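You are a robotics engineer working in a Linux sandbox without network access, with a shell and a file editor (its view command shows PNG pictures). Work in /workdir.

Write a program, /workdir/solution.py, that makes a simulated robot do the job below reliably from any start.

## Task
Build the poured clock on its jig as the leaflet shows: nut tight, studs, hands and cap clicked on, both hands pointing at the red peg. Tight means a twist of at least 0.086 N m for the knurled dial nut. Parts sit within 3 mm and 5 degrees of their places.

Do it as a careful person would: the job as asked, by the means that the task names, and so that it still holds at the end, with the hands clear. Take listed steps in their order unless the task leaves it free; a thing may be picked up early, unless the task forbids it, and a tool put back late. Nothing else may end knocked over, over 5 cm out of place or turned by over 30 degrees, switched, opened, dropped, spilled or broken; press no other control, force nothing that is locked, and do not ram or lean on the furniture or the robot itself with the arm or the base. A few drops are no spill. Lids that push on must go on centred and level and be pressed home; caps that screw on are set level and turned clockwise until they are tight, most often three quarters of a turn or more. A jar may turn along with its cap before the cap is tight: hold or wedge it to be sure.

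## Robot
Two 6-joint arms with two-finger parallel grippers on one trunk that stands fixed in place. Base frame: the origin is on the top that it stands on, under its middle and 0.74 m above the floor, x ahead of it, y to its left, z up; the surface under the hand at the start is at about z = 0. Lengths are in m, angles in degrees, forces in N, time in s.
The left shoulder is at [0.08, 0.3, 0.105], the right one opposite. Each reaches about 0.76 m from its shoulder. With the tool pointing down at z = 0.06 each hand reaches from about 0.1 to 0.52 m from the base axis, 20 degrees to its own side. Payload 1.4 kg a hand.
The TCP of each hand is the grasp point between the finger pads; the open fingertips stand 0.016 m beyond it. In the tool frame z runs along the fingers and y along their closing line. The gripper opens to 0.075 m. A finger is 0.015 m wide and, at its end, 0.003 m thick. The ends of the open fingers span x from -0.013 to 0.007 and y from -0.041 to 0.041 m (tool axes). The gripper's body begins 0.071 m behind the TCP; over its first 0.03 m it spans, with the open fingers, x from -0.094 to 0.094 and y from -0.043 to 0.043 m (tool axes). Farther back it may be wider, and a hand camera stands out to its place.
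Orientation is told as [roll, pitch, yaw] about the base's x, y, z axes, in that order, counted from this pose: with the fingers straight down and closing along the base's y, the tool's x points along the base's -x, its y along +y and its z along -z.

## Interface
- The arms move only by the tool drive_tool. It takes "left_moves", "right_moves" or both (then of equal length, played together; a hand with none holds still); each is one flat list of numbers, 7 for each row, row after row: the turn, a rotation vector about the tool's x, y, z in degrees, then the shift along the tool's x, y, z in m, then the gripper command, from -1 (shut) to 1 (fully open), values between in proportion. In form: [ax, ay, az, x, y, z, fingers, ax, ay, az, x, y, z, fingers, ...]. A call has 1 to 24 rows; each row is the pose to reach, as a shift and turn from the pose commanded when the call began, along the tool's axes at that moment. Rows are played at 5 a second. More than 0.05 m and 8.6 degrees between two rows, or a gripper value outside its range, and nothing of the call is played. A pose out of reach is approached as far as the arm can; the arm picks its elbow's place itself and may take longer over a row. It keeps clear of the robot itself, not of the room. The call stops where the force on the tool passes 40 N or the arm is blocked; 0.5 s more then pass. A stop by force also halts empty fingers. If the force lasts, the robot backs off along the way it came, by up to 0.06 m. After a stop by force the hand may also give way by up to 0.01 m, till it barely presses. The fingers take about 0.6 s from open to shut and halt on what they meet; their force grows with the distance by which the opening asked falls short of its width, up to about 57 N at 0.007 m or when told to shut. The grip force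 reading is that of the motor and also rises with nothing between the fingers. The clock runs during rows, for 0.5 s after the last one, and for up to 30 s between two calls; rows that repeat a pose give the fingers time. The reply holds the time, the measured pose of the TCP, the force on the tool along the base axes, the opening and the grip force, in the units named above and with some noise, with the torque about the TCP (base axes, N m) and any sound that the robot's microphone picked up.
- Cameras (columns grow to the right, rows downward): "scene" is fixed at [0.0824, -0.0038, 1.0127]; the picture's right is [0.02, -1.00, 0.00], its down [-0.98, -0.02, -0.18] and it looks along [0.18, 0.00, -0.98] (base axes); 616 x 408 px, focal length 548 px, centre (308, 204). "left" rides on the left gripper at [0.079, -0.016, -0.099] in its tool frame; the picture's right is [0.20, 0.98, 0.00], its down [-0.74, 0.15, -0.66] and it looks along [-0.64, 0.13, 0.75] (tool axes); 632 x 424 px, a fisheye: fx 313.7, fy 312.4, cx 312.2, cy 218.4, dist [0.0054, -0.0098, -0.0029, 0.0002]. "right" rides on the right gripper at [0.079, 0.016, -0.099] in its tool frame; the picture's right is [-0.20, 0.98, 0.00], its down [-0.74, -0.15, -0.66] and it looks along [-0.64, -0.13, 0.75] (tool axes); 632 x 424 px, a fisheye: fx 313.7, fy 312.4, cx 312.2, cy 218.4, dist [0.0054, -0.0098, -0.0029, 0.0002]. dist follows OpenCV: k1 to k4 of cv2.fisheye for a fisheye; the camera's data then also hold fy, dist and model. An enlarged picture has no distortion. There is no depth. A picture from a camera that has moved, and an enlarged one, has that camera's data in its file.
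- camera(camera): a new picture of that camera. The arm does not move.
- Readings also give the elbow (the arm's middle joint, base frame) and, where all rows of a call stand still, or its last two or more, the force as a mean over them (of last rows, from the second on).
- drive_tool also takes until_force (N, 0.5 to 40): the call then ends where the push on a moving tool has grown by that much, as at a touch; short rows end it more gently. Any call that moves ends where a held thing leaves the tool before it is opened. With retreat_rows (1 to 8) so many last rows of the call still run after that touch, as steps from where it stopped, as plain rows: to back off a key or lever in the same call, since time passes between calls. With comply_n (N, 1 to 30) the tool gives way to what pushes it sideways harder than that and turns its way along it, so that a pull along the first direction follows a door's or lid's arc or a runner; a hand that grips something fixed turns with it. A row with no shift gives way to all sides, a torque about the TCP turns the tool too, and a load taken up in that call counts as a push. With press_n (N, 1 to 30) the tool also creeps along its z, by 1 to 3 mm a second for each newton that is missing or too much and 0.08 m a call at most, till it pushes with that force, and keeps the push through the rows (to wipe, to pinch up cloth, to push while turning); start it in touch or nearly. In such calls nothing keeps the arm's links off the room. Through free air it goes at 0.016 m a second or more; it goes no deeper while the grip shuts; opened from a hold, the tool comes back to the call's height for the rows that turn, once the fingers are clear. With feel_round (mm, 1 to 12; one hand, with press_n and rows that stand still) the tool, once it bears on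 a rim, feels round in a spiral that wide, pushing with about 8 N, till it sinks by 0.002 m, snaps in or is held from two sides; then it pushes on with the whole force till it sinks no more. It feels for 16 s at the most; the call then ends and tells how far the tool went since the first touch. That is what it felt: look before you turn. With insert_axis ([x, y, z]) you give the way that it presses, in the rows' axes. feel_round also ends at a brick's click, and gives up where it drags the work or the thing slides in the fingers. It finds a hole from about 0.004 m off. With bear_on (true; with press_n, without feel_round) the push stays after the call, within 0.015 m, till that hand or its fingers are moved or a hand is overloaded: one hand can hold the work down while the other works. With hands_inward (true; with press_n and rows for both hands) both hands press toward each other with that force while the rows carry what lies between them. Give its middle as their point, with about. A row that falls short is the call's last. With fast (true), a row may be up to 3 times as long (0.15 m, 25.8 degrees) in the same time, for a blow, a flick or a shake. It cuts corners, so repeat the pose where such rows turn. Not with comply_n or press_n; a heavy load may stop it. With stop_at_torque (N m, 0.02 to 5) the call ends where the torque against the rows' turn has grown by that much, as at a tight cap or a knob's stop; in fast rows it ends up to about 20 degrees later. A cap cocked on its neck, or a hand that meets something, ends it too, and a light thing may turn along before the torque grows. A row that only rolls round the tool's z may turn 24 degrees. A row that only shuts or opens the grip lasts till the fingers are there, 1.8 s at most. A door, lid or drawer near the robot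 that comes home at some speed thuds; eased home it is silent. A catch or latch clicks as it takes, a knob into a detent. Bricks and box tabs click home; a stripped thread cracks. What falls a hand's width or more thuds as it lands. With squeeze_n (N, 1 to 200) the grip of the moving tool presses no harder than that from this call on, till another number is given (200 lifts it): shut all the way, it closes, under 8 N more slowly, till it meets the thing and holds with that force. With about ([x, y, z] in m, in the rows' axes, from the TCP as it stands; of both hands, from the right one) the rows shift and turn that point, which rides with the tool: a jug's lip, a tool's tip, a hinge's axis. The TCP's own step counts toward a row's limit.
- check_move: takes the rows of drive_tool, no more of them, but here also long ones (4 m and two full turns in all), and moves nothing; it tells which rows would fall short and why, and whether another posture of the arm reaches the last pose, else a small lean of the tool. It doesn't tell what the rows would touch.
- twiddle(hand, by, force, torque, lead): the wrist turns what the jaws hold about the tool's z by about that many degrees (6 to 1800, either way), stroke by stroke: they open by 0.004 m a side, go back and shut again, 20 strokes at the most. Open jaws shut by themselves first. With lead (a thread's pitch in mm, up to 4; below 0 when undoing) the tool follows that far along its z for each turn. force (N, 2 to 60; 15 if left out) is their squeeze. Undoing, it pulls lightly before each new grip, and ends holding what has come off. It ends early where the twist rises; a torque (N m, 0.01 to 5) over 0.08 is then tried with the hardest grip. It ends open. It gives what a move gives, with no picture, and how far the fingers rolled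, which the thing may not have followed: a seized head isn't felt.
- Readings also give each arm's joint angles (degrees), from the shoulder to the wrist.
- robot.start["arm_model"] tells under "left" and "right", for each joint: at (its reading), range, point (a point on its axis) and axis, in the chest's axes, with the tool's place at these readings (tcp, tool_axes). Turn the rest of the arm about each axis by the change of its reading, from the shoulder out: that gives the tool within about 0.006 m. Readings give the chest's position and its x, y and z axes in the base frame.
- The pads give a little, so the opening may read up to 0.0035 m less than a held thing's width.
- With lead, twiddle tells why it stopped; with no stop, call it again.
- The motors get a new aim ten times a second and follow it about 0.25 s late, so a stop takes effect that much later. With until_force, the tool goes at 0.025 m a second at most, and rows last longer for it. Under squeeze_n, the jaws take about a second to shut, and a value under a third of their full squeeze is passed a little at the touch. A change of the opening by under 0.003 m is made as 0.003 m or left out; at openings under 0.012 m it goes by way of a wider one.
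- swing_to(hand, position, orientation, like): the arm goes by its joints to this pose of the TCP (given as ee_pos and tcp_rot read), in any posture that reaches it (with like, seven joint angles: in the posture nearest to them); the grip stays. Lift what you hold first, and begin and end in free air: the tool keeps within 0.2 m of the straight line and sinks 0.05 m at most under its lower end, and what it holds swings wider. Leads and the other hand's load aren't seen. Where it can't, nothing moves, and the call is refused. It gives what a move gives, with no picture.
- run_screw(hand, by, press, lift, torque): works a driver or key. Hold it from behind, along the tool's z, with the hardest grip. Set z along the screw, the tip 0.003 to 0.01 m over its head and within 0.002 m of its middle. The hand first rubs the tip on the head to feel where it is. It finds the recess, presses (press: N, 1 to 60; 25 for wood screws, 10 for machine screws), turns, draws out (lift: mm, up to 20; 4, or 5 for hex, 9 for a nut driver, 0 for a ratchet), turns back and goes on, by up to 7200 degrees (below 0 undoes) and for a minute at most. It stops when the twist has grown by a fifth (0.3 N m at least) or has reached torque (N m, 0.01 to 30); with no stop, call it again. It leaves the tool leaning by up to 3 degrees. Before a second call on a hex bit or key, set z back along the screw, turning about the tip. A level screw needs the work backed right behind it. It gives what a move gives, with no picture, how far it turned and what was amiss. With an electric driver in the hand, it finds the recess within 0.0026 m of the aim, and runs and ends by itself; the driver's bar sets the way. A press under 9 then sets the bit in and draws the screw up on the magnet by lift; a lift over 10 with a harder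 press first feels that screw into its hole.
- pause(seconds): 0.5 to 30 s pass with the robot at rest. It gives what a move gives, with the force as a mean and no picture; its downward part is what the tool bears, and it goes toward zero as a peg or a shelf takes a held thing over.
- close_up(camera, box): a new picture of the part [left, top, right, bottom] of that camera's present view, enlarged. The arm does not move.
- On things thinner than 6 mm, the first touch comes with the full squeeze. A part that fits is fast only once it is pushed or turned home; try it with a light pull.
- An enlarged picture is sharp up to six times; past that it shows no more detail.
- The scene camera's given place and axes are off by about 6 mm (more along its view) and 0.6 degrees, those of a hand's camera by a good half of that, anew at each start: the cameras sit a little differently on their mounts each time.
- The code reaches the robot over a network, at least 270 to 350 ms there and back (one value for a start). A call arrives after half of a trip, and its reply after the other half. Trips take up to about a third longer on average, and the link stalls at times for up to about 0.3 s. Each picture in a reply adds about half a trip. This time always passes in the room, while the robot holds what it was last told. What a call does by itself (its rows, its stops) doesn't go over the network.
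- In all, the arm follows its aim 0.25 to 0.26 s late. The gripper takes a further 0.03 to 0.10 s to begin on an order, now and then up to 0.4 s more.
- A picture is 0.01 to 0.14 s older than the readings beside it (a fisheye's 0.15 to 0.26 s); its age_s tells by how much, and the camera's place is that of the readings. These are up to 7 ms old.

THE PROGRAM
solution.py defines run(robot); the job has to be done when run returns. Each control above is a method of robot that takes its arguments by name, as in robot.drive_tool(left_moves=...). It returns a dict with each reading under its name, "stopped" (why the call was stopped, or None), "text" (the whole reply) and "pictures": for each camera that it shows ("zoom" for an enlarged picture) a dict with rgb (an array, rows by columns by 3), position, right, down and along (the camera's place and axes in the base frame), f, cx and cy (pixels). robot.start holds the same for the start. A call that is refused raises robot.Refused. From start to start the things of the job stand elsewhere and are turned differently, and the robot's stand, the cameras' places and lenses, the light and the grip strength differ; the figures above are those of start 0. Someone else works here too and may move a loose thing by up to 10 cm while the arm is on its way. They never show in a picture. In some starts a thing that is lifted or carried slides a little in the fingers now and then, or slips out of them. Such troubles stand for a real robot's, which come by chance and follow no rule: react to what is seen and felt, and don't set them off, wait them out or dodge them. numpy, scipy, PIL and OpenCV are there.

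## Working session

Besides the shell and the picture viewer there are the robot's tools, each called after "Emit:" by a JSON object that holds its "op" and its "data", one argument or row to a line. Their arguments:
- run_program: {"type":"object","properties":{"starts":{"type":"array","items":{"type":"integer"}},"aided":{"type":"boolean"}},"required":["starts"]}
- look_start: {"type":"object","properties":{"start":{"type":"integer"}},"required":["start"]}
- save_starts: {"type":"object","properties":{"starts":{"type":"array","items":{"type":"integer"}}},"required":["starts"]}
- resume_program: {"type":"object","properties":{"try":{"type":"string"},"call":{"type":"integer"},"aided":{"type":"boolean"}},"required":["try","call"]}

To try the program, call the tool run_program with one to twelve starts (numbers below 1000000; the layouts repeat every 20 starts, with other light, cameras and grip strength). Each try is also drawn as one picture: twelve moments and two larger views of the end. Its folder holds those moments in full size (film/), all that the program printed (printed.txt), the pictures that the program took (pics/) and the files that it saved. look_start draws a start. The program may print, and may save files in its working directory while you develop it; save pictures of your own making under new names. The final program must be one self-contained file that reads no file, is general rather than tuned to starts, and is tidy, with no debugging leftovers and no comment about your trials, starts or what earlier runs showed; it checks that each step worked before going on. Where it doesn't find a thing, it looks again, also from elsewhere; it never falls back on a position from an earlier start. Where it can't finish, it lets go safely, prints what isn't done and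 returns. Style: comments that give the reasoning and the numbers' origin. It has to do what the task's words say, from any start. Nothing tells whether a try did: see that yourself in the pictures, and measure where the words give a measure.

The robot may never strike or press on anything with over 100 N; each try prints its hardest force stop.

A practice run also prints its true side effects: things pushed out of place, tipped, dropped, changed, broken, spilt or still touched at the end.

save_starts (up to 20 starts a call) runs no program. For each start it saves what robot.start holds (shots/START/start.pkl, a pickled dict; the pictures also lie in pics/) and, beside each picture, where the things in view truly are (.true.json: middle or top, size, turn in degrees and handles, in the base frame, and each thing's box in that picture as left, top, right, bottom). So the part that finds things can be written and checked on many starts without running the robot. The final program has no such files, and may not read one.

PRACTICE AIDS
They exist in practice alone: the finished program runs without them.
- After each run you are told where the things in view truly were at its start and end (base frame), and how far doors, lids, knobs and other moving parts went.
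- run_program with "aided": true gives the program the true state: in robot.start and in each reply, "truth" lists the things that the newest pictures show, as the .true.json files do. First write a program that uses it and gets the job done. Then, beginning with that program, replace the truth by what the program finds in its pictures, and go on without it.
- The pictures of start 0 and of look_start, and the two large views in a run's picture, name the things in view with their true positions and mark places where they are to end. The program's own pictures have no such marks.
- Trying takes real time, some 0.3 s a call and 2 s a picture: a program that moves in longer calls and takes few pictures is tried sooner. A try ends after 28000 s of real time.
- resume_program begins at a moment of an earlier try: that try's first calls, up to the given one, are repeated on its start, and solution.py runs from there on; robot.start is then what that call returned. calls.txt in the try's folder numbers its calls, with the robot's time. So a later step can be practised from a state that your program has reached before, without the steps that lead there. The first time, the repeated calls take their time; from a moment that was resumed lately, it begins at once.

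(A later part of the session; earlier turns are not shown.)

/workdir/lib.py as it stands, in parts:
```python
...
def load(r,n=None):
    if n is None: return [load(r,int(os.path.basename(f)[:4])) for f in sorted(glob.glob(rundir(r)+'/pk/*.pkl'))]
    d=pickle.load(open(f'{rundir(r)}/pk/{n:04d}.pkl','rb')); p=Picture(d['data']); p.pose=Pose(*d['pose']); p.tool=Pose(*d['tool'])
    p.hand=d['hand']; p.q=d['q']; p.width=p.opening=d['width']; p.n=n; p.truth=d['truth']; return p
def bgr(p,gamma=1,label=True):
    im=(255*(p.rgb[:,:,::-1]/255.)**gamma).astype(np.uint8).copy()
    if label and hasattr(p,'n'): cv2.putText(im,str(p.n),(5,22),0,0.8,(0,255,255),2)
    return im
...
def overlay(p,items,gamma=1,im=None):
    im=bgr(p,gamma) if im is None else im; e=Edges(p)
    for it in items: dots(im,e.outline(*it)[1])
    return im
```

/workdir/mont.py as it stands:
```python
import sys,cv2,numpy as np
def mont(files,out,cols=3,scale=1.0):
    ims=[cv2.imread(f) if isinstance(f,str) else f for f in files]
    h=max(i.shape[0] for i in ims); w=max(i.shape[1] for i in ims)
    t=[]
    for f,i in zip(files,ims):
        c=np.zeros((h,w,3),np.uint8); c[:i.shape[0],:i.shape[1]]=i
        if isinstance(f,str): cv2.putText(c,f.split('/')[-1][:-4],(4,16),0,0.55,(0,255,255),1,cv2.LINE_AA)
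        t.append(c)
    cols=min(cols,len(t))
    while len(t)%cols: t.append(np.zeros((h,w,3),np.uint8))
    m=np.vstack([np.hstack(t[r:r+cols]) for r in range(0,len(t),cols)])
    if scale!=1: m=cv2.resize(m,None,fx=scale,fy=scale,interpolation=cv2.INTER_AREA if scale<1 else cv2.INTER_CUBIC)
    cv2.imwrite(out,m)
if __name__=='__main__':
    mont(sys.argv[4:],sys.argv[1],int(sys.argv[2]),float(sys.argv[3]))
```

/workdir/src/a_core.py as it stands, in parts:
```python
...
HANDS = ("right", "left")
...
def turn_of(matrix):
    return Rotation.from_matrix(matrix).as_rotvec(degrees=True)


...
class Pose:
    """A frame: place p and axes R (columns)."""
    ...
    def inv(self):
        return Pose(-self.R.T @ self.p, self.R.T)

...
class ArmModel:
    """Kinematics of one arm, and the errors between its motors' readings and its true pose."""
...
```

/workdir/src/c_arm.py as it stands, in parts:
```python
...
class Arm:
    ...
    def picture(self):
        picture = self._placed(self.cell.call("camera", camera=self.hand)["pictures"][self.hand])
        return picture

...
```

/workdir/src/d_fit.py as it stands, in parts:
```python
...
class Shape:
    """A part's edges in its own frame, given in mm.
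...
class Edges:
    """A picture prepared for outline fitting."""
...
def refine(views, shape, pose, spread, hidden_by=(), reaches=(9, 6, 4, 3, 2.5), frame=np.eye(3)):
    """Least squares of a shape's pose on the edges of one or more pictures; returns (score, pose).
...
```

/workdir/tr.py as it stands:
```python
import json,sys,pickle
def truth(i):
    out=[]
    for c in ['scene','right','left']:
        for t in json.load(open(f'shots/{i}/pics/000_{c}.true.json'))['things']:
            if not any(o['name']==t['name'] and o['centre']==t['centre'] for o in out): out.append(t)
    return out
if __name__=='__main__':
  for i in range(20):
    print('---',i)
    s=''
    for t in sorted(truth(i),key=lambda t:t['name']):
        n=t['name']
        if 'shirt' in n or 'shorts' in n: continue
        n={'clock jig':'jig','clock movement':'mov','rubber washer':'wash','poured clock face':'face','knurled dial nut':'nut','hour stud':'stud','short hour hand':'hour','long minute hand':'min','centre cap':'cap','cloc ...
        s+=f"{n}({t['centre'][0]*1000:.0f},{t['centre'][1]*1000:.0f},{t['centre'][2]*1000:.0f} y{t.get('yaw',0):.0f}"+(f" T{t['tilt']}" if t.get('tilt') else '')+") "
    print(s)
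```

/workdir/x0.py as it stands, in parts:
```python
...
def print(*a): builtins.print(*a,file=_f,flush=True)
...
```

```bash
cd /workdir && cat src/c_arm.py src/d_fit.py dev.py lib.py e3.py
```

```text
# ---------------------------------------------------------------- moving and looking

FULL_OPENING = 0.075


class Arm:
    """One arm, worked in true poses: the calibration is applied on the way to and from the robot."""

    def __init__(self, cell, hand):
        self.cell, self.hand = cell, hand
        start = cell.robot.start
        chest = Pose(start["chest position"], np.transpose(start["chest axes"]))
        self.model = ArmModel(cell.spec[hand], chest)
        self.side = 1 if hand == "left" else -1
        self.opening = FULL_OPENING  # as last commanded
        self.fix = Pose()  # from the calibrated tool frame to the frame of the fingers as the camera sees them

    def reading(self, name):
        return np.array(self.cell.readings[f"{self.hand}_{name}"])

    @property
    def q(self):
        return self.reading("joint angles")[JOINTS]

    @property
    def read_pose(self):
        R = Rotation.from_euler("xyz", self.reading("tcp_rot"), degrees=True).as_matrix()
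        return Pose(self.reading("ee_pos"), R @ FINGERS_DOWN)

    @property
    def pose(self):
        return self.model.correction(self.q) @ self.read_pose @ self.fix

    @property
    def width(self):
        return float(self.reading("grip_width"))

    def aim_for(self, pose, q):
        """The read pose and joint readings at which the tool truly has this pose."""
        for _ in range(2):
            aim = self.model.correction(q).inv() @ pose @ self.fix.inv()
            found = self.model.solve(aim, q)
            if found is None:
                return aim, None
            q = found
        return aim, q

    def slack(self, pose):
        """Degrees from the nearest joint limit at this pose, in the usual elbow-up posture."""
        azimuth = bearing(pose.p - self.model.point[0])
        roll = wrap(bearing(pose.R @ [-1, 0, 0.7]) - azimuth)
        seed = [-self.side * azimuth, 15, 95, 60, 90, self.side * roll]
        return self.model.slack(self.aim_for(pose, np.array(seed))[1])

    def rows(self, poses, opening=None):
        """drive_tool rows through true poses."""
        if opening is not None:
            self.opening = opening
        here, q, rows = self.read_pose.inv(), self.q, []
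        for pose in poses:
            aim, found = self.aim_for(pose, q)
            q = q if found is None else found
            step = here @ aim
            rows += [*turn_of(step.R), *step.p, self.fingers]
        return [float(v) for v in rows]

    @property
    def fingers(self):
        return float(np.clip(2 * self.opening / FULL_OPENING - 1, -1, 1))

    def drive(self, rows, **options):
        return self.cell.call("drive_tool", **{self.hand + "_moves": rows}, **options)

    def go(self, *targets, opening=None, stride=0.035, **options):
        """Move in straight lines through the targets; the last call's reply is returned."""
        poses, last = [], self.pose
        for target in targets:
            poses += line(last, target, stride)
            last = target
        for first in range(0, len(poses), 24):
            reply = self.drive(self.rows(poses[first:first + 24], opening), **options)
            if reply["stopped"]:
                break
        return reply

    def settle(self, target, within=0.5 * MM, tries=5):
        """Come to a pose closely. The joints stick by about a millimetre, so the rest is asked for again."""
        for _ in range(tries):
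            if length(target.p - self.pose.p) < within and length(turn_of(target.R @ self.pose.R.T)) < 0.5:
                break
            self.go(target)

    def set_fingers(self, opening, rows=3, **options):
        self.opening = opening
        return self.drive(([0.0] * 6 + [self.fingers]) * rows, **options)

    def _placed(self, data):
        picture = Picture(data)
        picture.hand, picture.q = self.hand, self.q
        picture.pose = self.model.camera(picture.q, picture.given)
        picture.tool, picture.opening = self.pose, self.width
        return picture

    def picture(self):
        picture = self._placed(self.cell.call("camera", camera=self.hand)["pictures"][self.hand])
        return picture

    def view(self):
        """The hand camera's present view, for projecting only."""
        view = Picture(self.cell.lens[self.hand])
        view.pose = self.model.camera(self.q, self.read_pose @ self.cell.mount[self.hand])
        return view

    def close_up(self, points, margin=0.01):
        """An enlarged picture that shows the points with a margin (m) round them."""
        view, points = self.view(), np.atleast_2d(points)
        pixels = view.project(points)
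        pad = margin * view.focal[0] / np.linalg.norm(points - view.pose.p, axis=1).min()
        middle, half = (pixels.min(0) + pixels.max(0)) / 2, max(np.ptp(pixels, axis=0).max() / 2 + pad, 45)
        half = min(half, view.size[1] / 2 - 1)
        middle = np.clip(middle, half, view.size - 1 - half)
        box = [int(v) for v in np.r_[middle - half, middle + half]]
        return self._placed(self.cell.call("close_up", camera=self.hand, box=box)["pictures"]["zoom"])


def line(start, end, stride):
    """Poses from start (left out) to end, in steps that drive_tool accepts."""
    steps = int(np.ceil(max(length(end.p - start.p) / stride, length(turn_of(end.R @ start.R.T)) / 7.5, 1)))
    return [start.toward(end, (i + 1) / steps) for i in range(steps)]


class Cell:
    """The robot with its latest readings."""

    def __init__(self, robot):
        self.robot, self.readings, self.spec = robot, robot.start, robot.start["arm_model"]
        self.lens = robot.start["pictures"]
        self.arms = {hand: Arm(self, hand) for hand in HANDS}
        self.mount = {hand: arm.read_pose.inv() @ Picture(self.lens[hand]).given for hand, arm in self.arms.items()}

    def call(self, name, **arguments):
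        reply = getattr(self.robot, name)(**arguments)
        if "left_ee_pos" in reply:
            self.readings = reply
        return reply


# ---------------------------------------------------------------- fitting outlines to pictures

class Shape:
    """A part's edges in its own frame, given in mm.

    rounds: upright cylinders (x, y, radius, bottom, top); blocks: convex prisms (corners anticlockwise, bottom, top);
    rings: circles (x, y, radius, z) such as the mouths of holes; lines: open polylines.
    """

    def __init__(self, rounds=(), blocks=(), rings=(), lines=(), spacing=1.0):
        self.rounds = np.reshape(np.array(rounds, float), (-1, 5)) * MM
        self.blocks = [(np.array(corners) * MM, low * MM, high * MM) for corners, low, high in blocks]
        self.spacing = spacing * MM
        rings = [np.array(ring) * MM for ring in rings]
        lines = [np.array(points) * MM for points in lines]
        for x, y, radius, low, high in self.rounds:
            rings += [(x, y, radius, low), (x, y, radius, high)]
        for corners, low, high in self.blocks:
            lines += [np.array([(*c, z) for c in [*corners, corners[0]]]) for z in (low, high)]
            lines += [np.array([(*c, low), (*c, high)]) for c in corners]
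        pieces = [self._along(a, b) for points in lines for a, b in zip(points, points[1:])]
        for x, y, radius, z in rings:
            a = np.linspace(0, 2 * np.pi, max(int(2 * np.pi * radius / self.spacing), 8), endpoint=False)
            pieces.append(np.c_[x + radius * np.cos(a), y + radius * np.sin(a), z + 0 * a, -np.sin(a), np.cos(a), 0 * a])
        self.fixed = np.vstack(pieces)

    def _along(self, a, b):
        count = max(int(round(length(np.subtract(b, a)) / self.spacing)), 1)
        points = a + np.outer((np.arange(count) + 0.5) / count, np.subtract(b, a))
        return np.c_[points, np.tile(unit(np.subtract(b, a)), (count, 1))]

    def contains(self, points, skin=0.05 * MM):
        inside = np.zeros(points.shape[:-1], bool)
        x, y, z = np.moveaxis(points, -1, 0)
        for cx, cy, radius, low, high in self.rounds:
            inside |= ((x - cx) ** 2 + (y - cy) ** 2 < (radius - skin) ** 2) & (z > low + skin) & (z < high - skin)
        for corners, low, high in self.blocks:
            within = (z > low + skin) & (z < high - skin)
            for a, b in zip(corners, np.roll(corners, -1, 0)):
                along = unit(b - a)
                within &= along[0] * (y - a[1]) - along[1] * (x - a[0]) > skin
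            inside |= within
        return inside

    def edges(self, eye):
        """Points and directions of the edges that show from eye (own frame)."""
        pieces = [self.fixed]
        for x, y, radius, low, high in self.rounds:
            toward = eye[:2] - (x, y)
            if length(toward) > 1.5 * radius:
                for sign in (-1, 1):
                    side = (x, y, 0) + radius * heading(bearing(toward) + sign * np.degrees(np.arccos(radius / length(toward))))
                    pieces.append(self._along(flat(side, low), flat(side, high)))
        edges = np.vstack(pieces)
        edges = edges[~self.contains(sight_lines(edges[:, :3], eye)).any(1)]
        return edges[:, :3], edges[:, 3:]


def sight_lines(points, eye):
    """Points along the way from each point to the eye, dense near the start."""
    return points[:, None] + unit(eye - points)[:, None] * np.geomspace(0.3 * MM, 0.11, 40)[:, None]


# The fingers in the tool frame, measured in close-ups. The edge on the camera's side is straight, the tip is
# 10.5 mm wide, and the far edge ramps away at 39 degrees; they thicken from 2.5 mm at the tip.
TIP_Z, TIP_NEAR, TIP_FAR = 16 * MM, 5 * MM, -5.5 * MM


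def in_fingers(points, opening, margin=0.0):
    """Which points (tool frame) lie in a finger, or in the gripper's body, grown by a margin."""
    x, y, z = np.moveaxis(points, -1, 0)
    up = TIP_Z - z
    across = np.abs(y) - opening / 2
    thickness = 2.5 * MM + 0.17 * up + 0.15 * np.maximum(up - 0.025, 0)
    finger = ((up > -margin) & (x < TIP_NEAR + margin) & (x > TIP_FAR - 0.8 * np.maximum(up, 0) - margin)
              & (across > -margin) & (across < thickness + margin))
    return finger | ((z < margin - 0.071) & (x < 0.012 + margin) & (x > -0.094) & (np.abs(y) < 0.043 + margin))


class Edges:
    """A picture prepared for outline fitting."""

    def __init__(self, picture):
        self.picture = picture
        self.image = cv2.GaussianBlur(np.sqrt(picture.rgb.astype(np.float32) + 8), (0, 0), 1.2)
        gx, gy = (cv2.Sobel(self.image, cv2.CV_32F, dx, 1 - dx, scale=0.125) for dx in (1, 0))
        xx, yy, xy = (gx * gx).sum(2), (gy * gy).sum(2), (gx * gy).sum(2)
        # The slope that counts as half an edge: well over the grain, which the flattest quarter of the picture shows.
        self.floor = max(4 * np.sqrt(np.percentile(xx + yy, 25)), 0.04)
        # Edge direction as a doubled angle, so that clutter averages out to nothing.
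        self.field = np.dstack([xx - yy, 2 * xy]) / (xx + yy + self.floor ** 2)[..., None]
        self.blurred = {}

    def outline(self, shape, pose, hidden_by=()):
        """The shape's visible edge points in the base frame, their pixels and the edges' normals there."""
        picture = self.picture
        points, directions = shape.edges(pose.inv() @ picture.pose.p)
        points, directions = pose @ points, directions @ pose.R.T
        pixels = picture.project(points)
        along = picture.project(points + 0.1 * MM * directions) - pixels
        keep = picture.inside(pixels, 4)
        lines = sight_lines(points, picture.pose.p)
        if shape is not FINGER:
            keep &= ~in_fingers(picture.tool.inv() @ lines, picture.opening, 0.5 * MM).any(1)
        for other, where in hidden_by:
            keep &= ~other.contains(where.inv() @ lines, -0.4 * MM).any(1)
        return points[keep], pixels[keep], unit(along[keep])[:, ::-1] * [1, -1]

    def scores(self, pixels, normals, shifts, blur):
        """How well the outline lies along edges (0 for chance, near 1 for all of it) at each pixel shift."""
        if blur not in self.blurred:
            self.blurred[blur] = cv2.GaussianBlur(self.field, (0, 0), blur)
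        doubled = np.c_[normals[:, 0] ** 2 - normals[:, 1] ** 2, 2 * normals[:, 0] * normals[:, 1]]
        found = sample(self.blurred[blur], shifts[:, None] + pixels)
        return np.einsum("snc,nc->s", found, doubled) / max(len(pixels), 1)

    def offsets(self, pixels, normals, reach):
        """Pixels along each normal to the best edge near by, and how distinct that edge is (0 to 1)."""
        steps = np.arange(-reach - 1.5, reach + 2, 0.5)
        profile = sample(self.image, pixels[:, None] + normals[:, None] * steps[:, None])
        slope = np.linalg.norm(profile[:, 2:] - profile[:, :-2], axis=2)
        peaks = np.zeros_like(slope[:, 1:-1])
        middle = slope[:, 1:-1]
        is_peak = (middle >= slope[:, :-2]) & (middle >= slope[:, 2:])
        peaks[is_peak] = np.sqrt(middle[is_peak])
        best = np.argmax(peaks * np.exp(-0.7 * (steps[2:-2] / reach) ** 2), 1)
        rows = np.arange(len(best))
        before, top, after = (slope[rows, best + i] for i in range(3))
        refined = 0.25 * (before - after) / np.minimum(before - 2 * top + after, -1e-6)
        return steps[2:-2][best] + np.clip(refined, -0.25, 0.25), is_peak[rows, best] * top ** 2 / (top ** 2 + self.floor ** 2)


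def nudged(pose, change):
    """A pose turned about its own origin (degrees) and shifted (mm), both along the base axes."""
    return Pose(pose.p + change[3:] * MM, turn(change[:3]) @ pose.R)


def search(edges, shape, poses, reach, hidden_by=()):
    """Try each pose shifted level by up to reach; returns (score, pose) of each, best first."""
    picture, found = edges.picture, []
    for pose in poses:
        _, pixels, normals = edges.outline(shape, pose, hidden_by)
        if len(pixels) < 12:
            continue
        thinned = slice(None, None, max(len(pixels) // 120, 1))
        middle = picture.project(pose.p)
        radius = reach * picture.focal[0] / length(pose.p - picture.pose.p)
        step = max(int(round(radius / 22)), 2)
        grid = np.arange(-(radius // step), radius // step + 1) * step
        shifts = np.stack(np.meshgrid(grid, grid), -1).reshape(-1, 2)
        shifts = shifts[np.linalg.norm(shifts, axis=1) <= radius]
        scores = edges.scores(pixels[thinned], normals[thinned], shifts, step * 0.8)
        found.append((float(scores.max()), Pose(picture.on_level(middle + shifts[scores.argmax()], pose.p[2]), pose.R)))
    return sorted(found, key=lambda entry: -entry[0])


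def refine(views, shape, pose, spread, hidden_by=(), reaches=(9, 6, 4, 3, 2.5), frame=np.eye(3)):
    """Least squares of a shape's pose on the edges of one or more pictures; returns (score, pose).

    spread: how far the pose may be off, in degrees about and mm along the axes of frame.
    """
    basis = np.vstack([np.c_[frame, 0 * frame], np.c_[0 * frame, frame]]) * np.array(spread, float)
    first, state = pose, np.zeros(6)
    for reach in reaches:
        rows = []
        for edges in views:
            points, pixels, normals = edges.outline(shape, pose, hidden_by)
            if len(points) < 6:
                continue
            offsets, weights = edges.offsets(pixels, normals, reach)
            motions = [np.radians(np.cross(b[:3], points - pose.p)) + b[3:] * MM for b in basis.T]
            slope = [100 * np.sum((edges.picture.project(points + 0.01 * m) - pixels) * normals, 1) for m in motions]
            rows.append(np.c_[np.transpose(slope), offsets, weights])
        if not rows:
            return 0.0, pose
        rows, step = np.vstack(rows), np.zeros(6)
        slope, offsets, weights = rows[:, :6], rows[:, 6], rows[:, 7]
        for _ in range(6):
            # Neighbouring points err together, so each counts as if good to 2 pixels only.
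            trust = weights / (1 + ((offsets - slope @ step) / (0.3 * reach)) ** 2) ** 2 / 2.0 ** 2
            step = np.linalg.solve(slope.T * trust @ slope + np.eye(6), slope.T * trust @ offsets - state)
        state += step
        pose = nudged(first, basis @ state)
    outlines = [(edges, *edges.outline(shape, pose, hidden_by)[1:]) for edges in views]
    total = sum(len(pixels) * edges.scores(pixels, normals, np.zeros((1, 2)), 0.7)[0]
                for edges, pixels, normals in outlines if len(pixels))
    return float(total / max(sum(len(pixels) for _, pixels, _ in outlines), 12)), pose
# development hooks, appended after the sources
import pickle as _pk, time as _time, os as _os, re as _re
np.set_printoptions(precision=2,suppress=True,linewidth=200)
_dbg=open('dbg.txt','a'); _N=[0]; _CELL=[None]; _P=[0]
def _fmt(w):
    return f'{w:.2f}' if isinstance(w,float) else str(w)
def note(*w): _dbg.write(f'[{_N[0]}] '+' '.join(map(_fmt,w))+'\n'); _dbg.flush()
_call=Cell.call
_log=open('calls.log','a')
def _logged(self,name,**k):
    _CELL[0]=self; t=_time.time(); r=_call(self,name,**k); _N[0]+=1
    if 'truth' in r and r['truth']: self.truth=r['truth']
    o={a:b for a,b in k.items() if not a.endswith('_moves')}
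    hs=[h for h in HANDS if h+'_moves' in k or k.get('hand')==h]
    s=f"{_N[0]} {name} {o} "
    for h in hs:
        a=self.arms[h]; m=k.get(h+'_moves')
        s+=f"{h[0]} rows={len(m)//7 if m else 0} last={np.array(m[-7:])*[1,1,1,1e3,1e3,1e3,1] if m else ''} -> p={a.pose.p*1000} z={a.pose.R[:,2]*57.3} F={a.reading('wrist_force')} T={a.reading('ft_torque')} w={a.width*1000:.1f} gf={a.reading('finger_force')} "
    extra=[l for l in r['text'].split('\n') if not _re.match(r'(left|right|chest|clock)[_ :]|taken|[\d.]+ times',l)]
    _log.write(s+f"t={r.get('clock')} wall={_time.time()-t:.1f} stopped={r['stopped']} {extra if extra else ''}\n"); _log.flush()
    return r
Cell.call=_logged
_placed0=Arm._placed
def _placed1(self,data):
    p=_placed0(self,data); p.n=_N[0]; p.width=self.width
    _os.makedirs('pk',exist_ok=True); _pk.dump(dict(data=data,pose=(p.pose.p,p.pose.R),tool=(p.tool.p,p.tool.R),hand=p.hand,q=p.q,width=p.width,truth=getattr(self.cell,'truth',None)),open(f'pk/{_N[0]:04d}.pkl','wb'))
    return p
Arm._placed=_placed1
import glob,pickle,sys,os
exec(''.join(open(f).read() for f in sorted(glob.glob('/workdir/src/*.py'))))
np.set_printoptions(precision=2,suppress=True,linewidth=200)
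def note(*w): print(*[f'{x:.2f}' if isinstance(x,float) else x for x in w])
from mont import mont
def rundir(r=None):
    return sorted(glob.glob('/workdir/runs/*' if r is None else f'/workdir/runs/{int(r):03d}_*'))[-1]
def load(r,n=None):
    if n is None: return [load(r,int(os.path.basename(f)[:4])) for f in sorted(glob.glob(rundir(r)+'/pk/*.pkl'))]
    d=pickle.load(open(f'{rundir(r)}/pk/{n:04d}.pkl','rb')); p=Picture(d['data']); p.pose=Pose(*d['pose']); p.tool=Pose(*d['tool'])
    p.hand=d['hand']; p.q=d['q']; p.width=p.opening=d['width']; p.n=n; p.truth=d['truth']; return p
def bgr(p,gamma=1,label=True):
    im=(255*(p.rgb[:,:,::-1]/255.)**gamma).astype(np.uint8).copy()
    if label and hasattr(p,'n'): cv2.putText(im,str(p.n),(5,22),0,0.8,(0,255,255),2)
    return im
def dots(im,uv,col=(0,255,0),r=1):
    for u in np.reshape(uv,(-1,2)):
        if np.all(np.abs(u)<5000): cv2.circle(im,tuple(int(round(x*16)) for x in u),int(r*16),col,-1,cv2.LINE_AA,4)
    return im
def overlay(p,items,gamma=1,im=None):
    im=bgr(p,gamma) if im is None else im; e=Edges(p)
    for it in items: dots(im,e.outline(*it)[1])
    return im
def run(robot):
    c=Cell(robot); E=_pk.load(open('/workdir/err6.pkl','rb'))
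    for h in HANDS: c.arms[h].model.errors=E[h]
    R,L=c.arms['right'],c.arms['left']
    def look(a,pt,yaw,m,back=0.0,up=0.03,lean=0):
        pt=np.array(pt); T=Pose(pt+UP*up-heading(yaw)*back,tool_axes(yaw,lean)); a.go(Pose(flat(T.p,0.11),T.R),T); a.close_up(pt,m); a.go(Pose(flat(T.p,0.11),T.R))
    look(R,[.307,-.253,.02],0,.02,.02)
    look(R,[.252,-.338,.015],0,.015,.02)
    look(R,[.247,-.2,.024],0,.012,.02)
    look(R,[.291,-.302,.015],0,.012,.02)
    look(R,[.39,-.253,.02],90,.032,.02)
    look(R,[.377,-.308,.02],90,.042,.02)
    look(R,[.369,-.418,.035],0,.024,.03,.04)
    look(R,[.369,-.418,.02],-40,.045,.03,.05)
    look(R,[.312,-.003,.02],50,.12,-.03,.09)
    look(R,[.312,-.003,.02],0,.05,.02,.05)
    look(R,[.39,-.003,.03],0,.02,.05,.05)
    look(L,[.308,.227,.036],0,.1,-.02,.09)
    look(L,[.308,.227,.036],0,.012,-.03,.04)
    look(L,[.376,.216,.036],0,.025,-.02,.04)
    for a in(R,L):
        a.go(Pose([.2,a.side*.17,.1],tool_axes(0)))
        for w in(.075,.03,0):
            a.set_fingers(w,5)
            for s in((1,-1) if w>.05 else (0,)): a.close_up(a.pose@[0.004,s*w/2,.012],.022 if w==.03 else .01)
        T=Pose([.17,a.side*.17,.03],tool_axes(0)); a.go(T); a.settle(T)
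        a.go(T.moved(-UP*.02),until_force=4,stride=.002); c.call('pause',seconds=.5); note(a.pose.p*1000,a.reading('wrist_force'))
        for i in range(14):
            a.drive([0,0,0,0,0,-0.0007,-1]*3); note(a.pose.p*1000,a.reading('wrist_force'))
        a.go(T.moved(UP*.08))
```

View /workdir/start0/pics/000_scene.png

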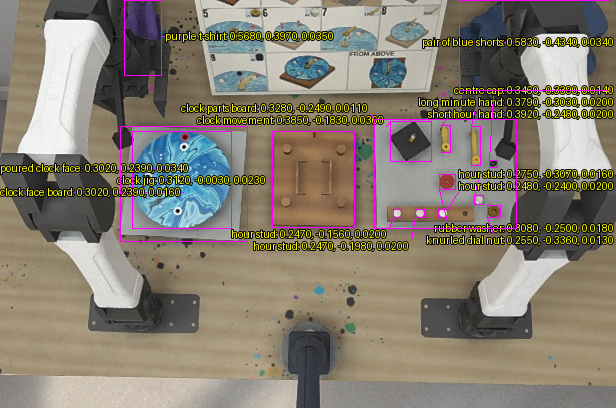

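```bash
cd /workdir && python3 tr.py | head -60; cat t2.py | head -70; cat mont.py; ls runs runs/007_start6 runs/007_start6/pk
```

```text
--- 0
cap(346,-339,14 y39) fb(302,239,16 y-92) jig(312,-3,23 y-90) mov(385,-183,36 y-146) pb(328,-249,11 y-89) stud(247,-156,20 y-89) stud(247,-198,20 y-89) stud(248,-240,20 y-89) stud(275,-307,16 y-120 T92) nut(255,-336,13 y-89) min(379,-303,20 y-89) face(302,239,34 y-92) wash(308,-250,18 y-89) hour(392,-248,20 y-89) 
--- 1
cap(270,-443,5 y-121) fb(328,250,16 y-108) jig(312,-53,23 y-90) mov(323,-222,36 y-113) pb(327,-303,11 y-90) stud(247,-208,20 y-90) stud(247,-250,20 y-90) stud(152,-271,7 y89 T180) stud(270,-341,16 y59) nut(249,-406,13 y7) min(377,-358,20 y-90) face(328,250,34 y-108) wash(307,-303,18 y-90) hour(391,-303,20 y-90) 
--- 2
cap(329,-409,5 y-14) fb(316,258,16 y-109) jig(327,-29,23 y94) mov(357,-171,36 y-90) pb(327,-253,11 y-90) stud(287,-175,16 y162) stud(247,-200,20 y-90) stud(269,-281,16 y-32) stud(244,-314,16 y6 T91) nut(234,-344,13 y-153) min(377,-308,20 y-90) face(316,258,34 y-109) wash(307,-253,18 y-90) hour(391,-253,20 y-90) 
--- 3
cap(318,-417,6 y6 T88) fb(301,237,16 y-102) jig(312,-3,23 y-90) mov(256,-409,32 y171 T10) pb(327,-253,11 y-90) stud(285,-175,16 y-2) stud(247,-200,20 y-90) stud(247,-242,20 y-90) stud(247,-284,20 y-90) nut(252,-338,13 y-90) min(377,-308,20 y-90) face(301,237,34 y-102) wash(307,-253,18 y-90) hour(391,-253,20 y-90) 
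--- 4
cap(266,-316,5 y-65) fb(261,364,16 y-113) jig(262,97,23 y-90) clock leaflet(529,126,133 y-93) mov(336,-74,36 y-82) pb(277,-153,11 y-90) stud(119,-49,7 y-98 T92) stud(221,-111,16 y-95) stud(197,-142,20 y-90) stud(205,-216,16 y-2 T91) nut(202,-238,13 y-90) min(327,-208,20 y-90) face(261,364,34 y-113) wash(257,-153,18 y-90) hour(341,-153,20 y-90) 
--- 5
cap(308,-400,14 y-93) fb(327,168,16 y-85) jig(312,-53,23 y-90) mov(319,-225,36 y-2) pb(332,-306,11 y-93) stud(256,-208,20 y-93) stud(254,-250,20 y-93) stud(252,-292,20 y-93) stud(294,-368,16 y-75) nut(253,-388,13 y-93) min(380,-364,20 y-93) face(327,168,34 y-85) wash(312,-306,18 y-93) hour(396,-309,20 y-93) 
--- 6
cap(291,-302,14 y52) fb(308,227,16 y-99) jig(312,-3,23 y-90) mov(369,-418,27 y-15) pb(327,-253,11 y-90) stud(247,-158,20 y-90) stud(247,-200,20 y-90) stud(247,-242,20 y-90) stud(247,-284,20 y-90) nut(252,-338,13 y-90) min(377,-308,20 y-90) face(308,227,34 y-99) wash(307,-253,18 y-90) hour(391,-253,20 y-90) 
--- 7
cap(290,-418,14 y76) fb(331,251,16 y-105) jig(273,-54,23 y-108) mov(338,-199,36 y5) pb(327,-303,11 y-90) stud(247,-208,20 y-90) stud(162,-245,7 y161 T180) stud(247,-292,20 y-90) stud(150,-321,7 y89 T92) nut(252,-388,13 y-90) min(377,-358,20 y-90) face(331,251,34 y-105) wash(307,-303,18 y-90) hour(391,-303,20 y-90) 
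--- 8
cap(297,-359,14 y-122) fb(307,264,16 y-89) jig(312,-3,23 y-90) mov(366,-180,36 y77) pb(327,-253,11 y-90) stud(247,-158,20 y-90) stud(247,-200,20 y-90) stud(247,-242,20 y-90) stud(247,-284,20 y-90) nut(252,-338,13 y-90) min(377,-308,20 y-90) face(307,264,34 y-89) wash(307,-253,18 y-90) hour(391,-253,20 y-90) 
--- 9
cap(320,-417,5 y150) fb(287,260,16 y-77) jig(312,-3,23 y-90) mov(375,-154,36 y-73) pb(327,-253,11 y-90) stud(247,-158,20 y-90) stud(247,-200,20 y-90) stud(145,-250,7 y-113 T92) stud(277,-303,16 y-10) nut(227,-343,13 y50) min(377,-308,20 y-90) face(287,260,34 y-77) wash(307,-253,18 y-90) hour(391,-253,20 y-90) 
--- 10
cap(333,-392,14 y82) fb(314,256,16 y-107) jig(289,0,23 y-171) mov(342,-167,36 y-76) pb(326,-265,11 y-94) stud(253,-165,20 y-94) stud(175,-192,7 y97 T92) stud(247,-249,20 y-94) stud(244,-291,20 y-94) nut(260,-346,13 y-130) min(373,-324,20 y-94) face(314,256,34 y-107) wash(306,-264,18 y-94) hour(391,-270,20 y-94) 
--- 11
cap(328,-326,14 y-140) fb(332,333,16 y-86) jig(312,47,23 y-90) mov(373,-124,36 y-96) pb(334,-203,11 y-96) stud(304,-125,16 y174) stud(260,-142,20 y-96) stud(298,-176,16 y-88 T180) stud(227,-242,16 y-8) nut(261,-299,13 y21) min(378,-263,20 y-96) face(332,333,34 y-86) wash(314,-201,18 y-96) hour(398,-210,20 y-96) 
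--- 12
cap(306,-369,14 y-134) fb(331,228,16 y-73) jig(312,-3,23 y-90) mov(386,-181,36 y100) pb(327,-253,11 y-90) stud(247,-158,20 y-90) stud(247,-200,20 y-90) stud(247,-242,20 y-90) stud(225,-299,16 y14) nut(252,-338,13 y-90) min(377,-308,20 y-90) face(331,228,34 y-73) wash(307,-253,18 y-90) hour(391,-253,20 y-90) 
--- 13
cap(331,-356,14 y7) fb(312,281,16 y-53) jig(334,1,23 y-96) mov(314,-172,36 y166) pb(326,-248,11 y-85) stud(278,-159,16 y175 T180) stud(241,-202,20 y-85) stud(270,-250,16 y153) stud(229,-302,16 y-150) nut(274,-365,13 y-132) min(381,-298,20 y-85) face(312,281,34 y-53) wash(306,-249,18 y-85) hour(390,-242,20 y-85) 
--- 14
cap(285,-419,14 y88) fb(276,209,16 y-99) jig(273,-48,23 y115) mov(260,-220,36 y76) pb(277,-303,11 y-90) stud(197,-208,20 y-90) stud(197,-250,20 y-90) stud(197,-292,20 y-90) stud(227,-342,16 y-38) nut(202,-388,13 y-90) min(327,-358,20 y-90) face(276,209,34 y-99) wash(257,-303,18 y-90) hour(341,-303,20 y-90) 
--- 15
cap(292,-459,5 y160) fb(281,226,16 y-68) jig(243,-33,23 y-100) mov(272,-200,36 y-67) pb(277,-303,11 y-90) stud(197,-208,20 y-90) stud(197,-250,20 y-90) stud(197,-292,20 y-90) stud(227,-351,16 y-42) nut(202,-388,13 y-90) min(327,-358,20 y-90) face(281,226,34 y-68) wash(257,-303,18 y-90) hour(341,-303,20 y-90) 
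--- 16
cap(267,-278,14 y25) fb(235,306,16 y-97) jig(262,47,23 y-90) mov(328,-110,36 y161) pb(284,-205,11 y-92) stud(248,-111,16 y135 T180) stud(232,-151,16 y82) stud(204,-191,20 y-92) stud(196,-263,16 y179 T91) nut(205,-287,13 y-92) min(332,-262,20 y-92) face(235,306,34 y-97) wash(264,-204,18 y-92) hour(348,-208,20 y-92) 
--- 17
cap(272,-405,5 y56) fb(283,213,16 y-97) jig(312,-3,23 y-90) mov(365,-417,32 y-113 T8) pb(327,-253,11 y-90) stud(247,-158,20 y-90) stud(247,-200,20 y-90) stud(247,-242,20 y-90) stud(247,-284,20 y-90) nut(273,-324,13 y-132) min(377,-308,20 y-90) face(283,213,34 y-97) wash(307,-253,18 y-90) hour(391,-253,20 y-90) 
--- 18
cap(319,-397,5 y93) fb(296,265,16 y-76) jig(325,24,23 y93) mov(341,-175,36 y22) pb(329,-246,11 y-87) stud(244,-156,20 y-87) stud(272,-191,16 y68) stud(249,-240,20 y-87) stud(251,-281,20 y-87) nut(244,-320,13 y55) min(382,-298,20 y-87) face(296,265,34 y-76) wash(309,-247,18 y-87) hour(393,-242,20 y-87) 
--- 19
cap(315,-259,14 y71) fb(293,273,16 y-79) jig(312,47,23 y-90) mov(357,-121,36 y-90) pb(327,-203,11 y-90) stud(275,-103,16 y167) stud(247,-150,20 y-90) stud(247,-192,20 y-90) stud(247,-234,20 y-90) nut(229,-302,13 y52) min(377,-258,20 y-90) face(293,273,34 y-79) wash(307,-203,18 y-90) hour(391,-203,20 y-90) 
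from lib import *
FINGER=None
E=pickle.load(open('err6.pkl','rb')); S=pickle.load(open('shots/6/start.pkl','rb'))
chest=Pose(S['chest position'],np.transpose(S['chest axes'])); M={h:ArmModel(S['arm_model'][h],chest) for h in HANDS}
def ld(n):
    p=load(7,n); m=M[p.hand]; rel=p.pose.inv()@p.tool; m.errors=E[p.hand]; p.pose=m.camera(p.q,p.given); p.tool=p.pose@rel; return p
def dims(make,x0,views,pose,spread,sig=1.5):
    """joint fit of dimension dict and pose"""
    x=dict(x0); keys=list(x)
    for reach in (10,8,6,4,3,2.5,2.5):
        sh=make(**x); sc,pose=refine(views,sh,pose,spread,reaches=(reach,))
        rows=[]
        for e in views:
            pts,pix,nor=e.outline(sh,pose); off,w=e.offsets(pix,nor,reach); J=[]
            for k in keys:
                s2=make(**{**x,k:x[k]+0.02}); p2=pose@s2.edges(pose.inv()@e.picture.pose.p)[0]
                d=np.linalg.norm(pts[:,None]-p2[None],axis=2); j=d.argmin(1); ok=d.min(1)<0.1e-3
                J.append(ok*np.sum((e.picture.project(p2[j])-pix)*nor,1)/0.02)
            for b in np.diag(spread):
                m=np.radians(np.cross(b[:3],pts-pose.p))+b[3:]*MM; J.append(100*np.sum((e.picture.project(pts+0.01*m)-pix)*nor,1))
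            rows.append(np.c_[np.transpose(J),off,w])
        rows=np.vstack(rows); J,off,w=rows[:,:-2],rows[:,-2],rows[:,-1]; st=np.zeros(J.shape[1])
        for _ in range(6):
            t=w/(1+((off-J@st)/(0.3*reach))**2)**2/4; st=np.linalg.solve(J.T*t@J+np.diag([1/sig**2]*len(keys)+[1]*6),J.T*t@off)
        for k,s in zip(keys,st): x[k]+=s
        pose=nudged(pose,st[len(keys):]*spread)
    print({k:round(float(v),2) for k,v in x.items()},pose.p*1000,turn_of(pose.R),round(sc,2))
    return make(**x),pose
def rect(x0,x1,y0,y1): return [(x0,y0),(x1,y0),(x1,y1),(x0,y1)]
if __name__=='__main__':
  ims=[]
  def do(ns,make,x0,p,yaw=0,spread=(0,0,0,3,3,0),reach=.004):
    V=[Edges(ld(n)) for n in ns]; pose=Pose(np.array(p)*MM,turn([0,0,yaw]))
    pose=search(V[0],make(**x0),[pose],reach)[0][1]
    sh,pose=dims(make,x0,V,pose,np.array(spread,float))
    for v in V: ims.append(overlay(v.picture,[(sh,pose)],.8))
  do([8],lambda r,h:Shape([(0,0,r,0,h)]),dict(r=7,h=8),(247,-200,18))
  do([11],lambda r,h:Shape([(0,0,r,0,h)]),dict(r=6,h=9),(291,-302,9))
  do([20,23],lambda a,h,z1,z2,z3,z4,r2,r3:Shape([(0,0,4,h,z1),(0,0,r2,z1,z2),(0,0,r3,z2,z3),(0,0,1,z3,z4)],[(rect(-a,a,-a,a),0,h)]),dict(a=28,h=15.5,z1=33.8,z2=41.2,z3=48.4,z4=54.5,r2=2.8,r3=1.9),(369,-418,0),-15,(0,0,2,3,3,0))
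  def jig(a,b,h,o,i,g,zn,px,py,pr,pz,gx,gz):
    bl=[(rect(-a,a,-b,b),0,h)]
    for s in(1,-1):
        bl.append((rect(-o,o,*sorted((s*i,s*o))),h,zn))
        for t in(1,-1): bl.append((rect(*sorted((t*i,t*o)),*sorted((s*g,s*i))),h,zn))
    return Shape([(s*px,t*py,pr,h,pz) for s in(1,-1) for t in(1,-1)]+[(gx,0,2.8,h,gz)],bl,spacing=2)
  do([26,29,32],jig,dict(a=90,b=75,h=16,o=32.8,i=29.2,g=14,zn=24,px=50,py=50,pr=8,pz=36,gx=79,gz=42),(312,-3,0),0,(0,0,2,3,3,0))
  def hand(tip,w0,wx,w1,z0,z1,hole): return Shape([(0,0,7.5,0,8)],[([(6.5,-w0),(wx,-w1),(tip,0),(wx,w1),(6.5,w0)],z0,z1)],[(0,0,hole,8)])
  do([14],hand,dict(tip=44,w0=3.2,wx=31,w1=5.5,z0=3.5,z1=5,hole=2.9),(372,-253,16),0,(0,0,2,3,3,0))
  do([17],hand,dict(tip=66,w0=2.8,wx=45,w1=4,z0=3.5,z1=5,hole=2),(348,-308,16),0,(0,0,2,3,3,0))
  mont(ims,'v/a.png',3,0.9)
  for n,s,uvs in [(45,1,[(1583-1264,1048-632),(1617-1264,1260-632)]),(46,-1,[(412,1655-1264),(438,1890-1264)])]:
    p=load(7,n); c=p.tool.inv()@p.pose
    for uv in uvs: d=c.R@p.rays(np.array(uv,float)); print('inner',(c.p+d*(s*.0375+.00083-c.p[1])/d[1])*1000)
  for n,s,uvs in [(45,1,[(1597-1264,912-632),(1614-1264,920-632),(1700-1264,1035-632),(1780-1264,1142-632)]),(46,-1,[(338,1549-1264),(323,1558-1264),(250,1680-1264),(175,1797-1264)])]:
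    p=load(7,n); c=p.tool.inv()@p.pose
    for uv in uvs: d=c.R@p.rays(np.array(uv,float)); print('outer',(c.p+d*(.00465-c.p[0])/d[0])*1000-[0,s*37.5+.83,0])
import sys,cv2,numpy as np
def mont(files,out,cols=3,scale=1.0):
    ims=[cv2.imread(f) if isinstance(f,str) else f for f in files]
    h=max(i.shape[0] for i in ims); w=max(i.shape[1] for i in ims)
    t=[]
    for f,i in zip(files,ims):
        c=np.zeros((h,w,3),np.uint8); c[:i.shape[0],:i.shape[1]]=i
        if isinstance(f,str): cv2.putText(c,f.split('/')[-1][:-4],(4,16),0,0.55,(0,255,255),1,cv2.LINE_AA)
        t.append(c)
    cols=min(cols,len(t))
    while len(t)%cols: t.append(np.zeros((h,w,3),np.uint8))
    m=np.vstack([np.hstack(t[r:r+cols]) for r in range(0,len(t),cols)])
    if scale!=1: m=cv2.resize(m,None,fx=scale,fy=scale,interpolation=cv2.INTER_AREA if scale<1 else cv2.INTER_CUBIC)
    cv2.imwrite(out,m)
if __name__=='__main__':
    mont(sys.argv[4:],sys.argv[1],int(sys.argv[2]),float(sys.argv[3]))
runs:
002_start11
003_start6
004_start6
005_start6
006_start6
007_start6

runs/007_start6:
calls.log
calls.txt
dbg.txt
film
film.png
pics
pk
printed.txt
solution.py

runs/007_start6/pk:
0002.pkl
0005.pkl
0008.pkl
0011.pkl
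0014.pkl
0017.pkl
0020.pkl
0023.pkl
0026.pkl
0029.pkl
0032.pkl
0035.pkl
0038.pkl
0041.pkl
0045.pkl
0046.pkl
0048.pkl
0050.pkl
0075.pkl
0076.pkl
0078.pkl
0080.pkl
```

```bash
cd /workdir && python3 -c "
from lib import *
mont([bgr(load(7,n),.8) for n in (2,5,8,11,14,17,20,26,38,45,48,50)],'v/a.png',4,0.75)"
```

```text
(no output)
```

View /workdir/v/a.png

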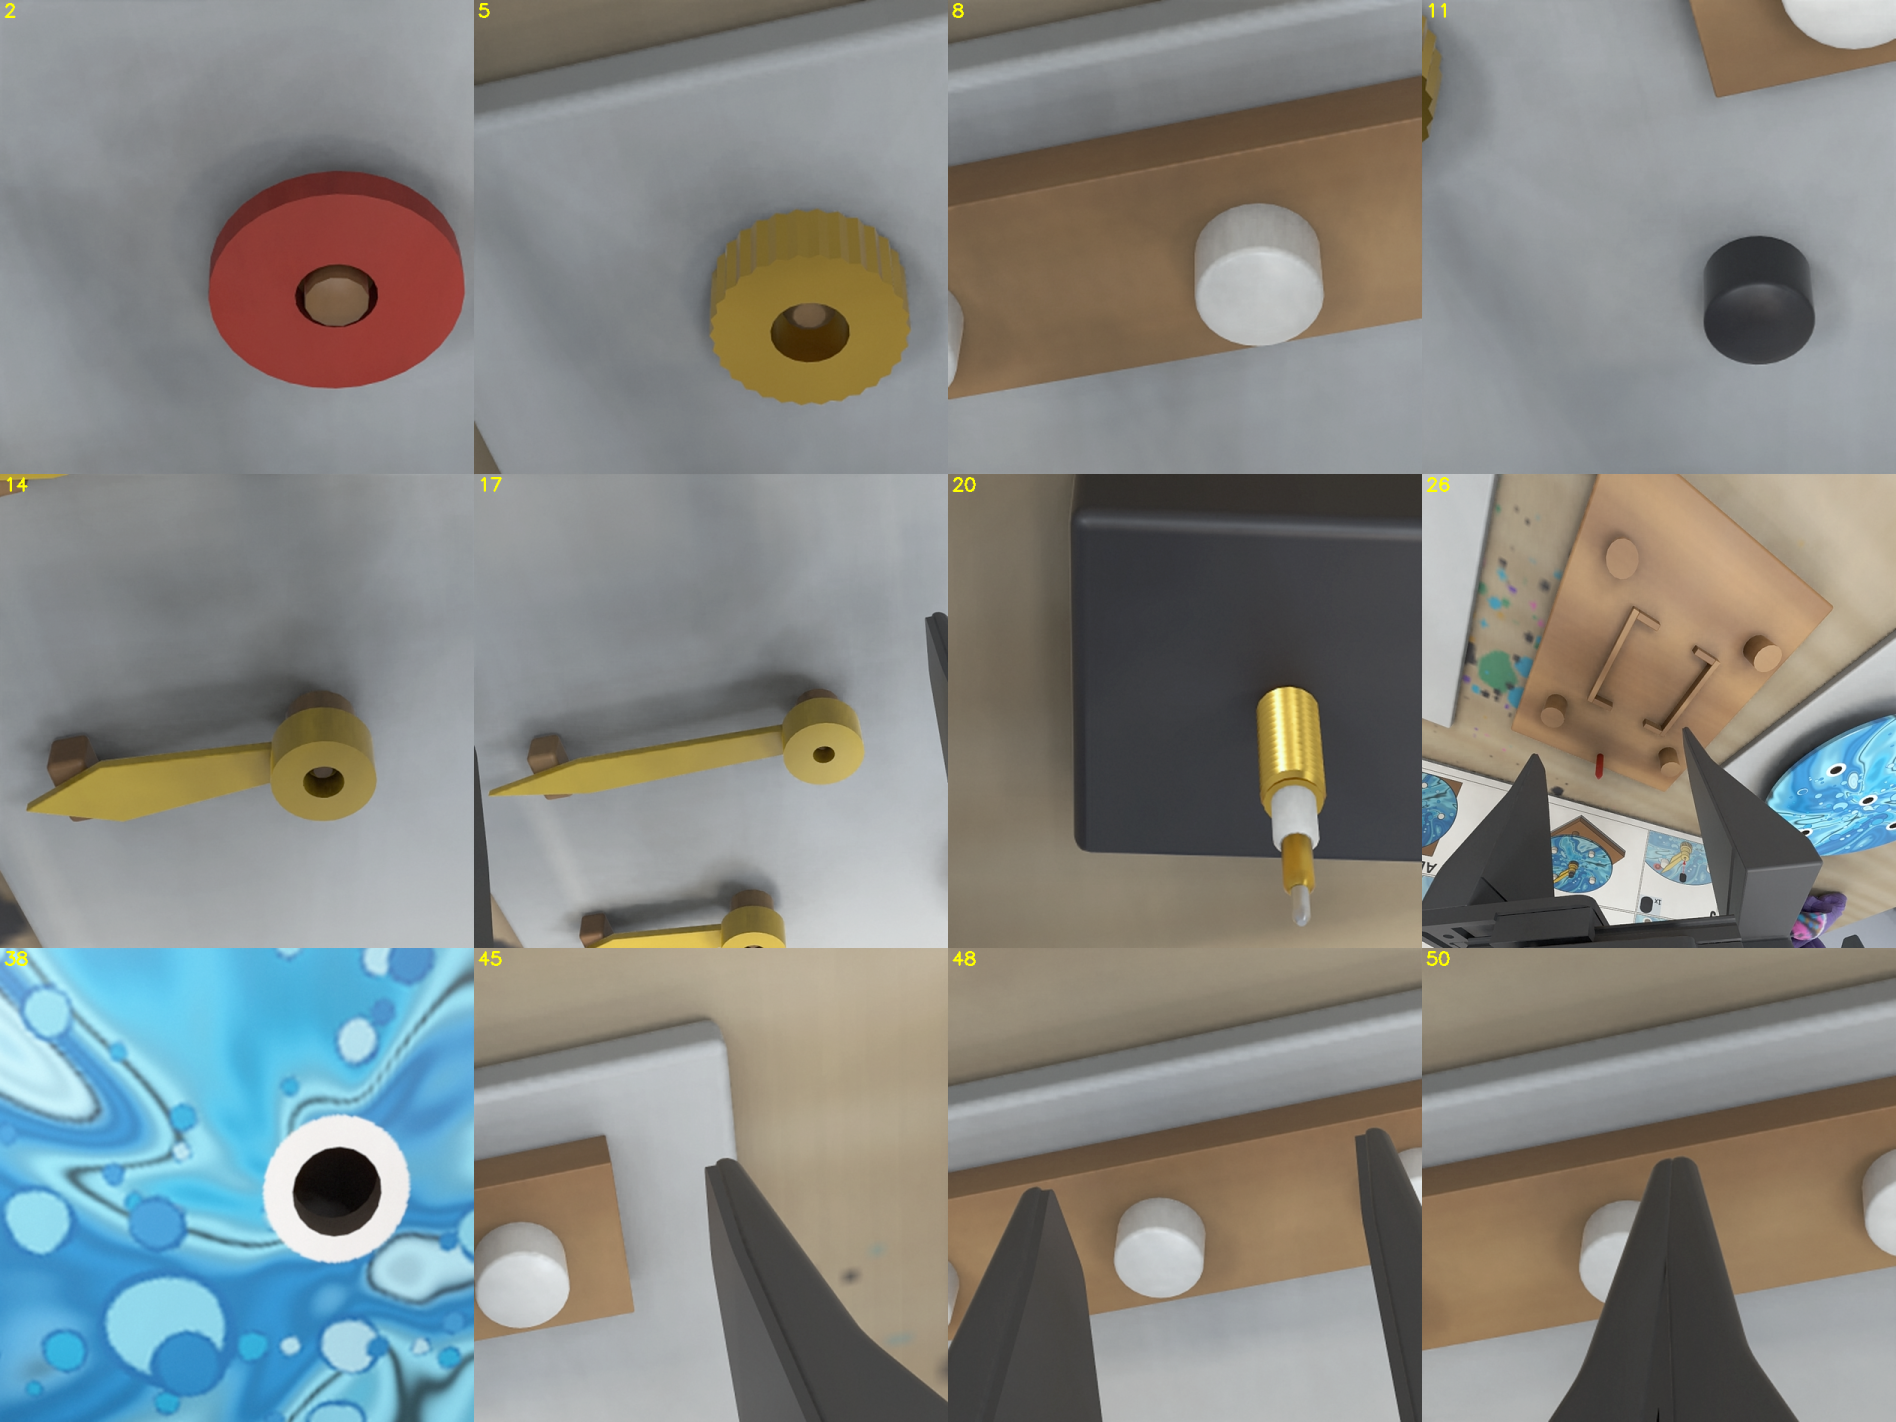

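```bash
cd /workdir && cat > src/e_parts.py <<'EOF'


# ---------------------------------------------------------------- the parts (mm, measured in close-ups)

def oblong(x0, x1, y0, y1):
    return [(x0, y0), (x1, y0), (x1, y1), (x0, y1)]


# The outline of the two fingers, fully open: the tip's far edge on the inner face, and the outer edge on the camera's side.
FINGER = Shape(spacing=0.4, lines=[
    [(x, side * (37.5 + out), z) for x, out, z in points] for side in (1, -1) for points in (
        [(4.0, 0, 16), (-5.7, 0, 16), (-17, 0, 4.6)],
        [(4.65, 0.8, 16.3), (4.65, 1.9, 16.3), (4.65, 2.8, 15.2), (4.65, 5.3, 1), (4.65, 6.4, -5)])])
EOF
cat > t3.py <<'EOF'
from lib import *
E=pickle.load(open('err6.pkl','rb')); S=pickle.load(open('shots/6/start.pkl','rb'))
chest=Pose(S['chest position'],np.transpose(S['chest axes'])); M={h:ArmModel(S['arm_model'][h],chest) for h in HANDS}
def ld(n):
    p=load(7,n); m=M[p.hand]; old=p.pose; 
    return p
ims=[]
for ns in ((45,46),(75,76)):
    V=[Edges(load(7,n)) for n in ns]; T=V[0].picture.tool
    print(V[0].picture.opening,(T.inv()@V[0].picture.pose).p*1000)
    sc,P=refine(V,FINGER,T,[.1,.1,.1,3,3,3],reaches=(30,20,14,9,6,4,3,2.5))
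    d=T.inv()@P; print(sc,d.p*1000,turn_of(d.R))
    ims+=[overlay(v.picture,[(FINGER,P)],.6) for v in V]
mont(ims,'v/a.png',2,1.2)
EOF
python3 t3.py; python3 -c "
import pickle,numpy as np
np.set_printoptions(precision=4,suppress=True)
print(pickle.load(open('/workdir/err6.pkl','rb')))"
```

```text
0.075 [  83.55   23.25 -103.51]
0.9387619421499354 [ 0.52  0.76 -0.16] [ 0.08 -0.02 -0.04]
0.075 [  81.98  -11.09 -102.18]
0.9517605621997804 [ 2.06  1.   -1.49] [-0.02 -0.03  0.01]
{'right': array([ 0.5875, -0.2379,  0.1108, -2.6191,  1.4415,  0.3939,  0.    ,
        0.0266, -0.023 ,  0.4043,  0.7657,  0.4036, -0.032 , -0.3373,
        0.    , -0.0105, -0.0003,  0.0005, -0.0453,  0.1773,  0.0999,
        0.005 , -0.0016, -0.0079]), 'left': array([-0.1033,  0.718 ,  0.367 ,  0.5835,  0.4044, -0.59  ,  0.    ,
        0.0271,  0.0569,  0.4183,  0.6965,  0.4044,  0.0591, -1.2526,
        0.    ,  0.0063, -0.0016, -0.0002, -0.0248, -0.1857, -0.1857,
        0.0053,  0.0003, -0.0026])}
```

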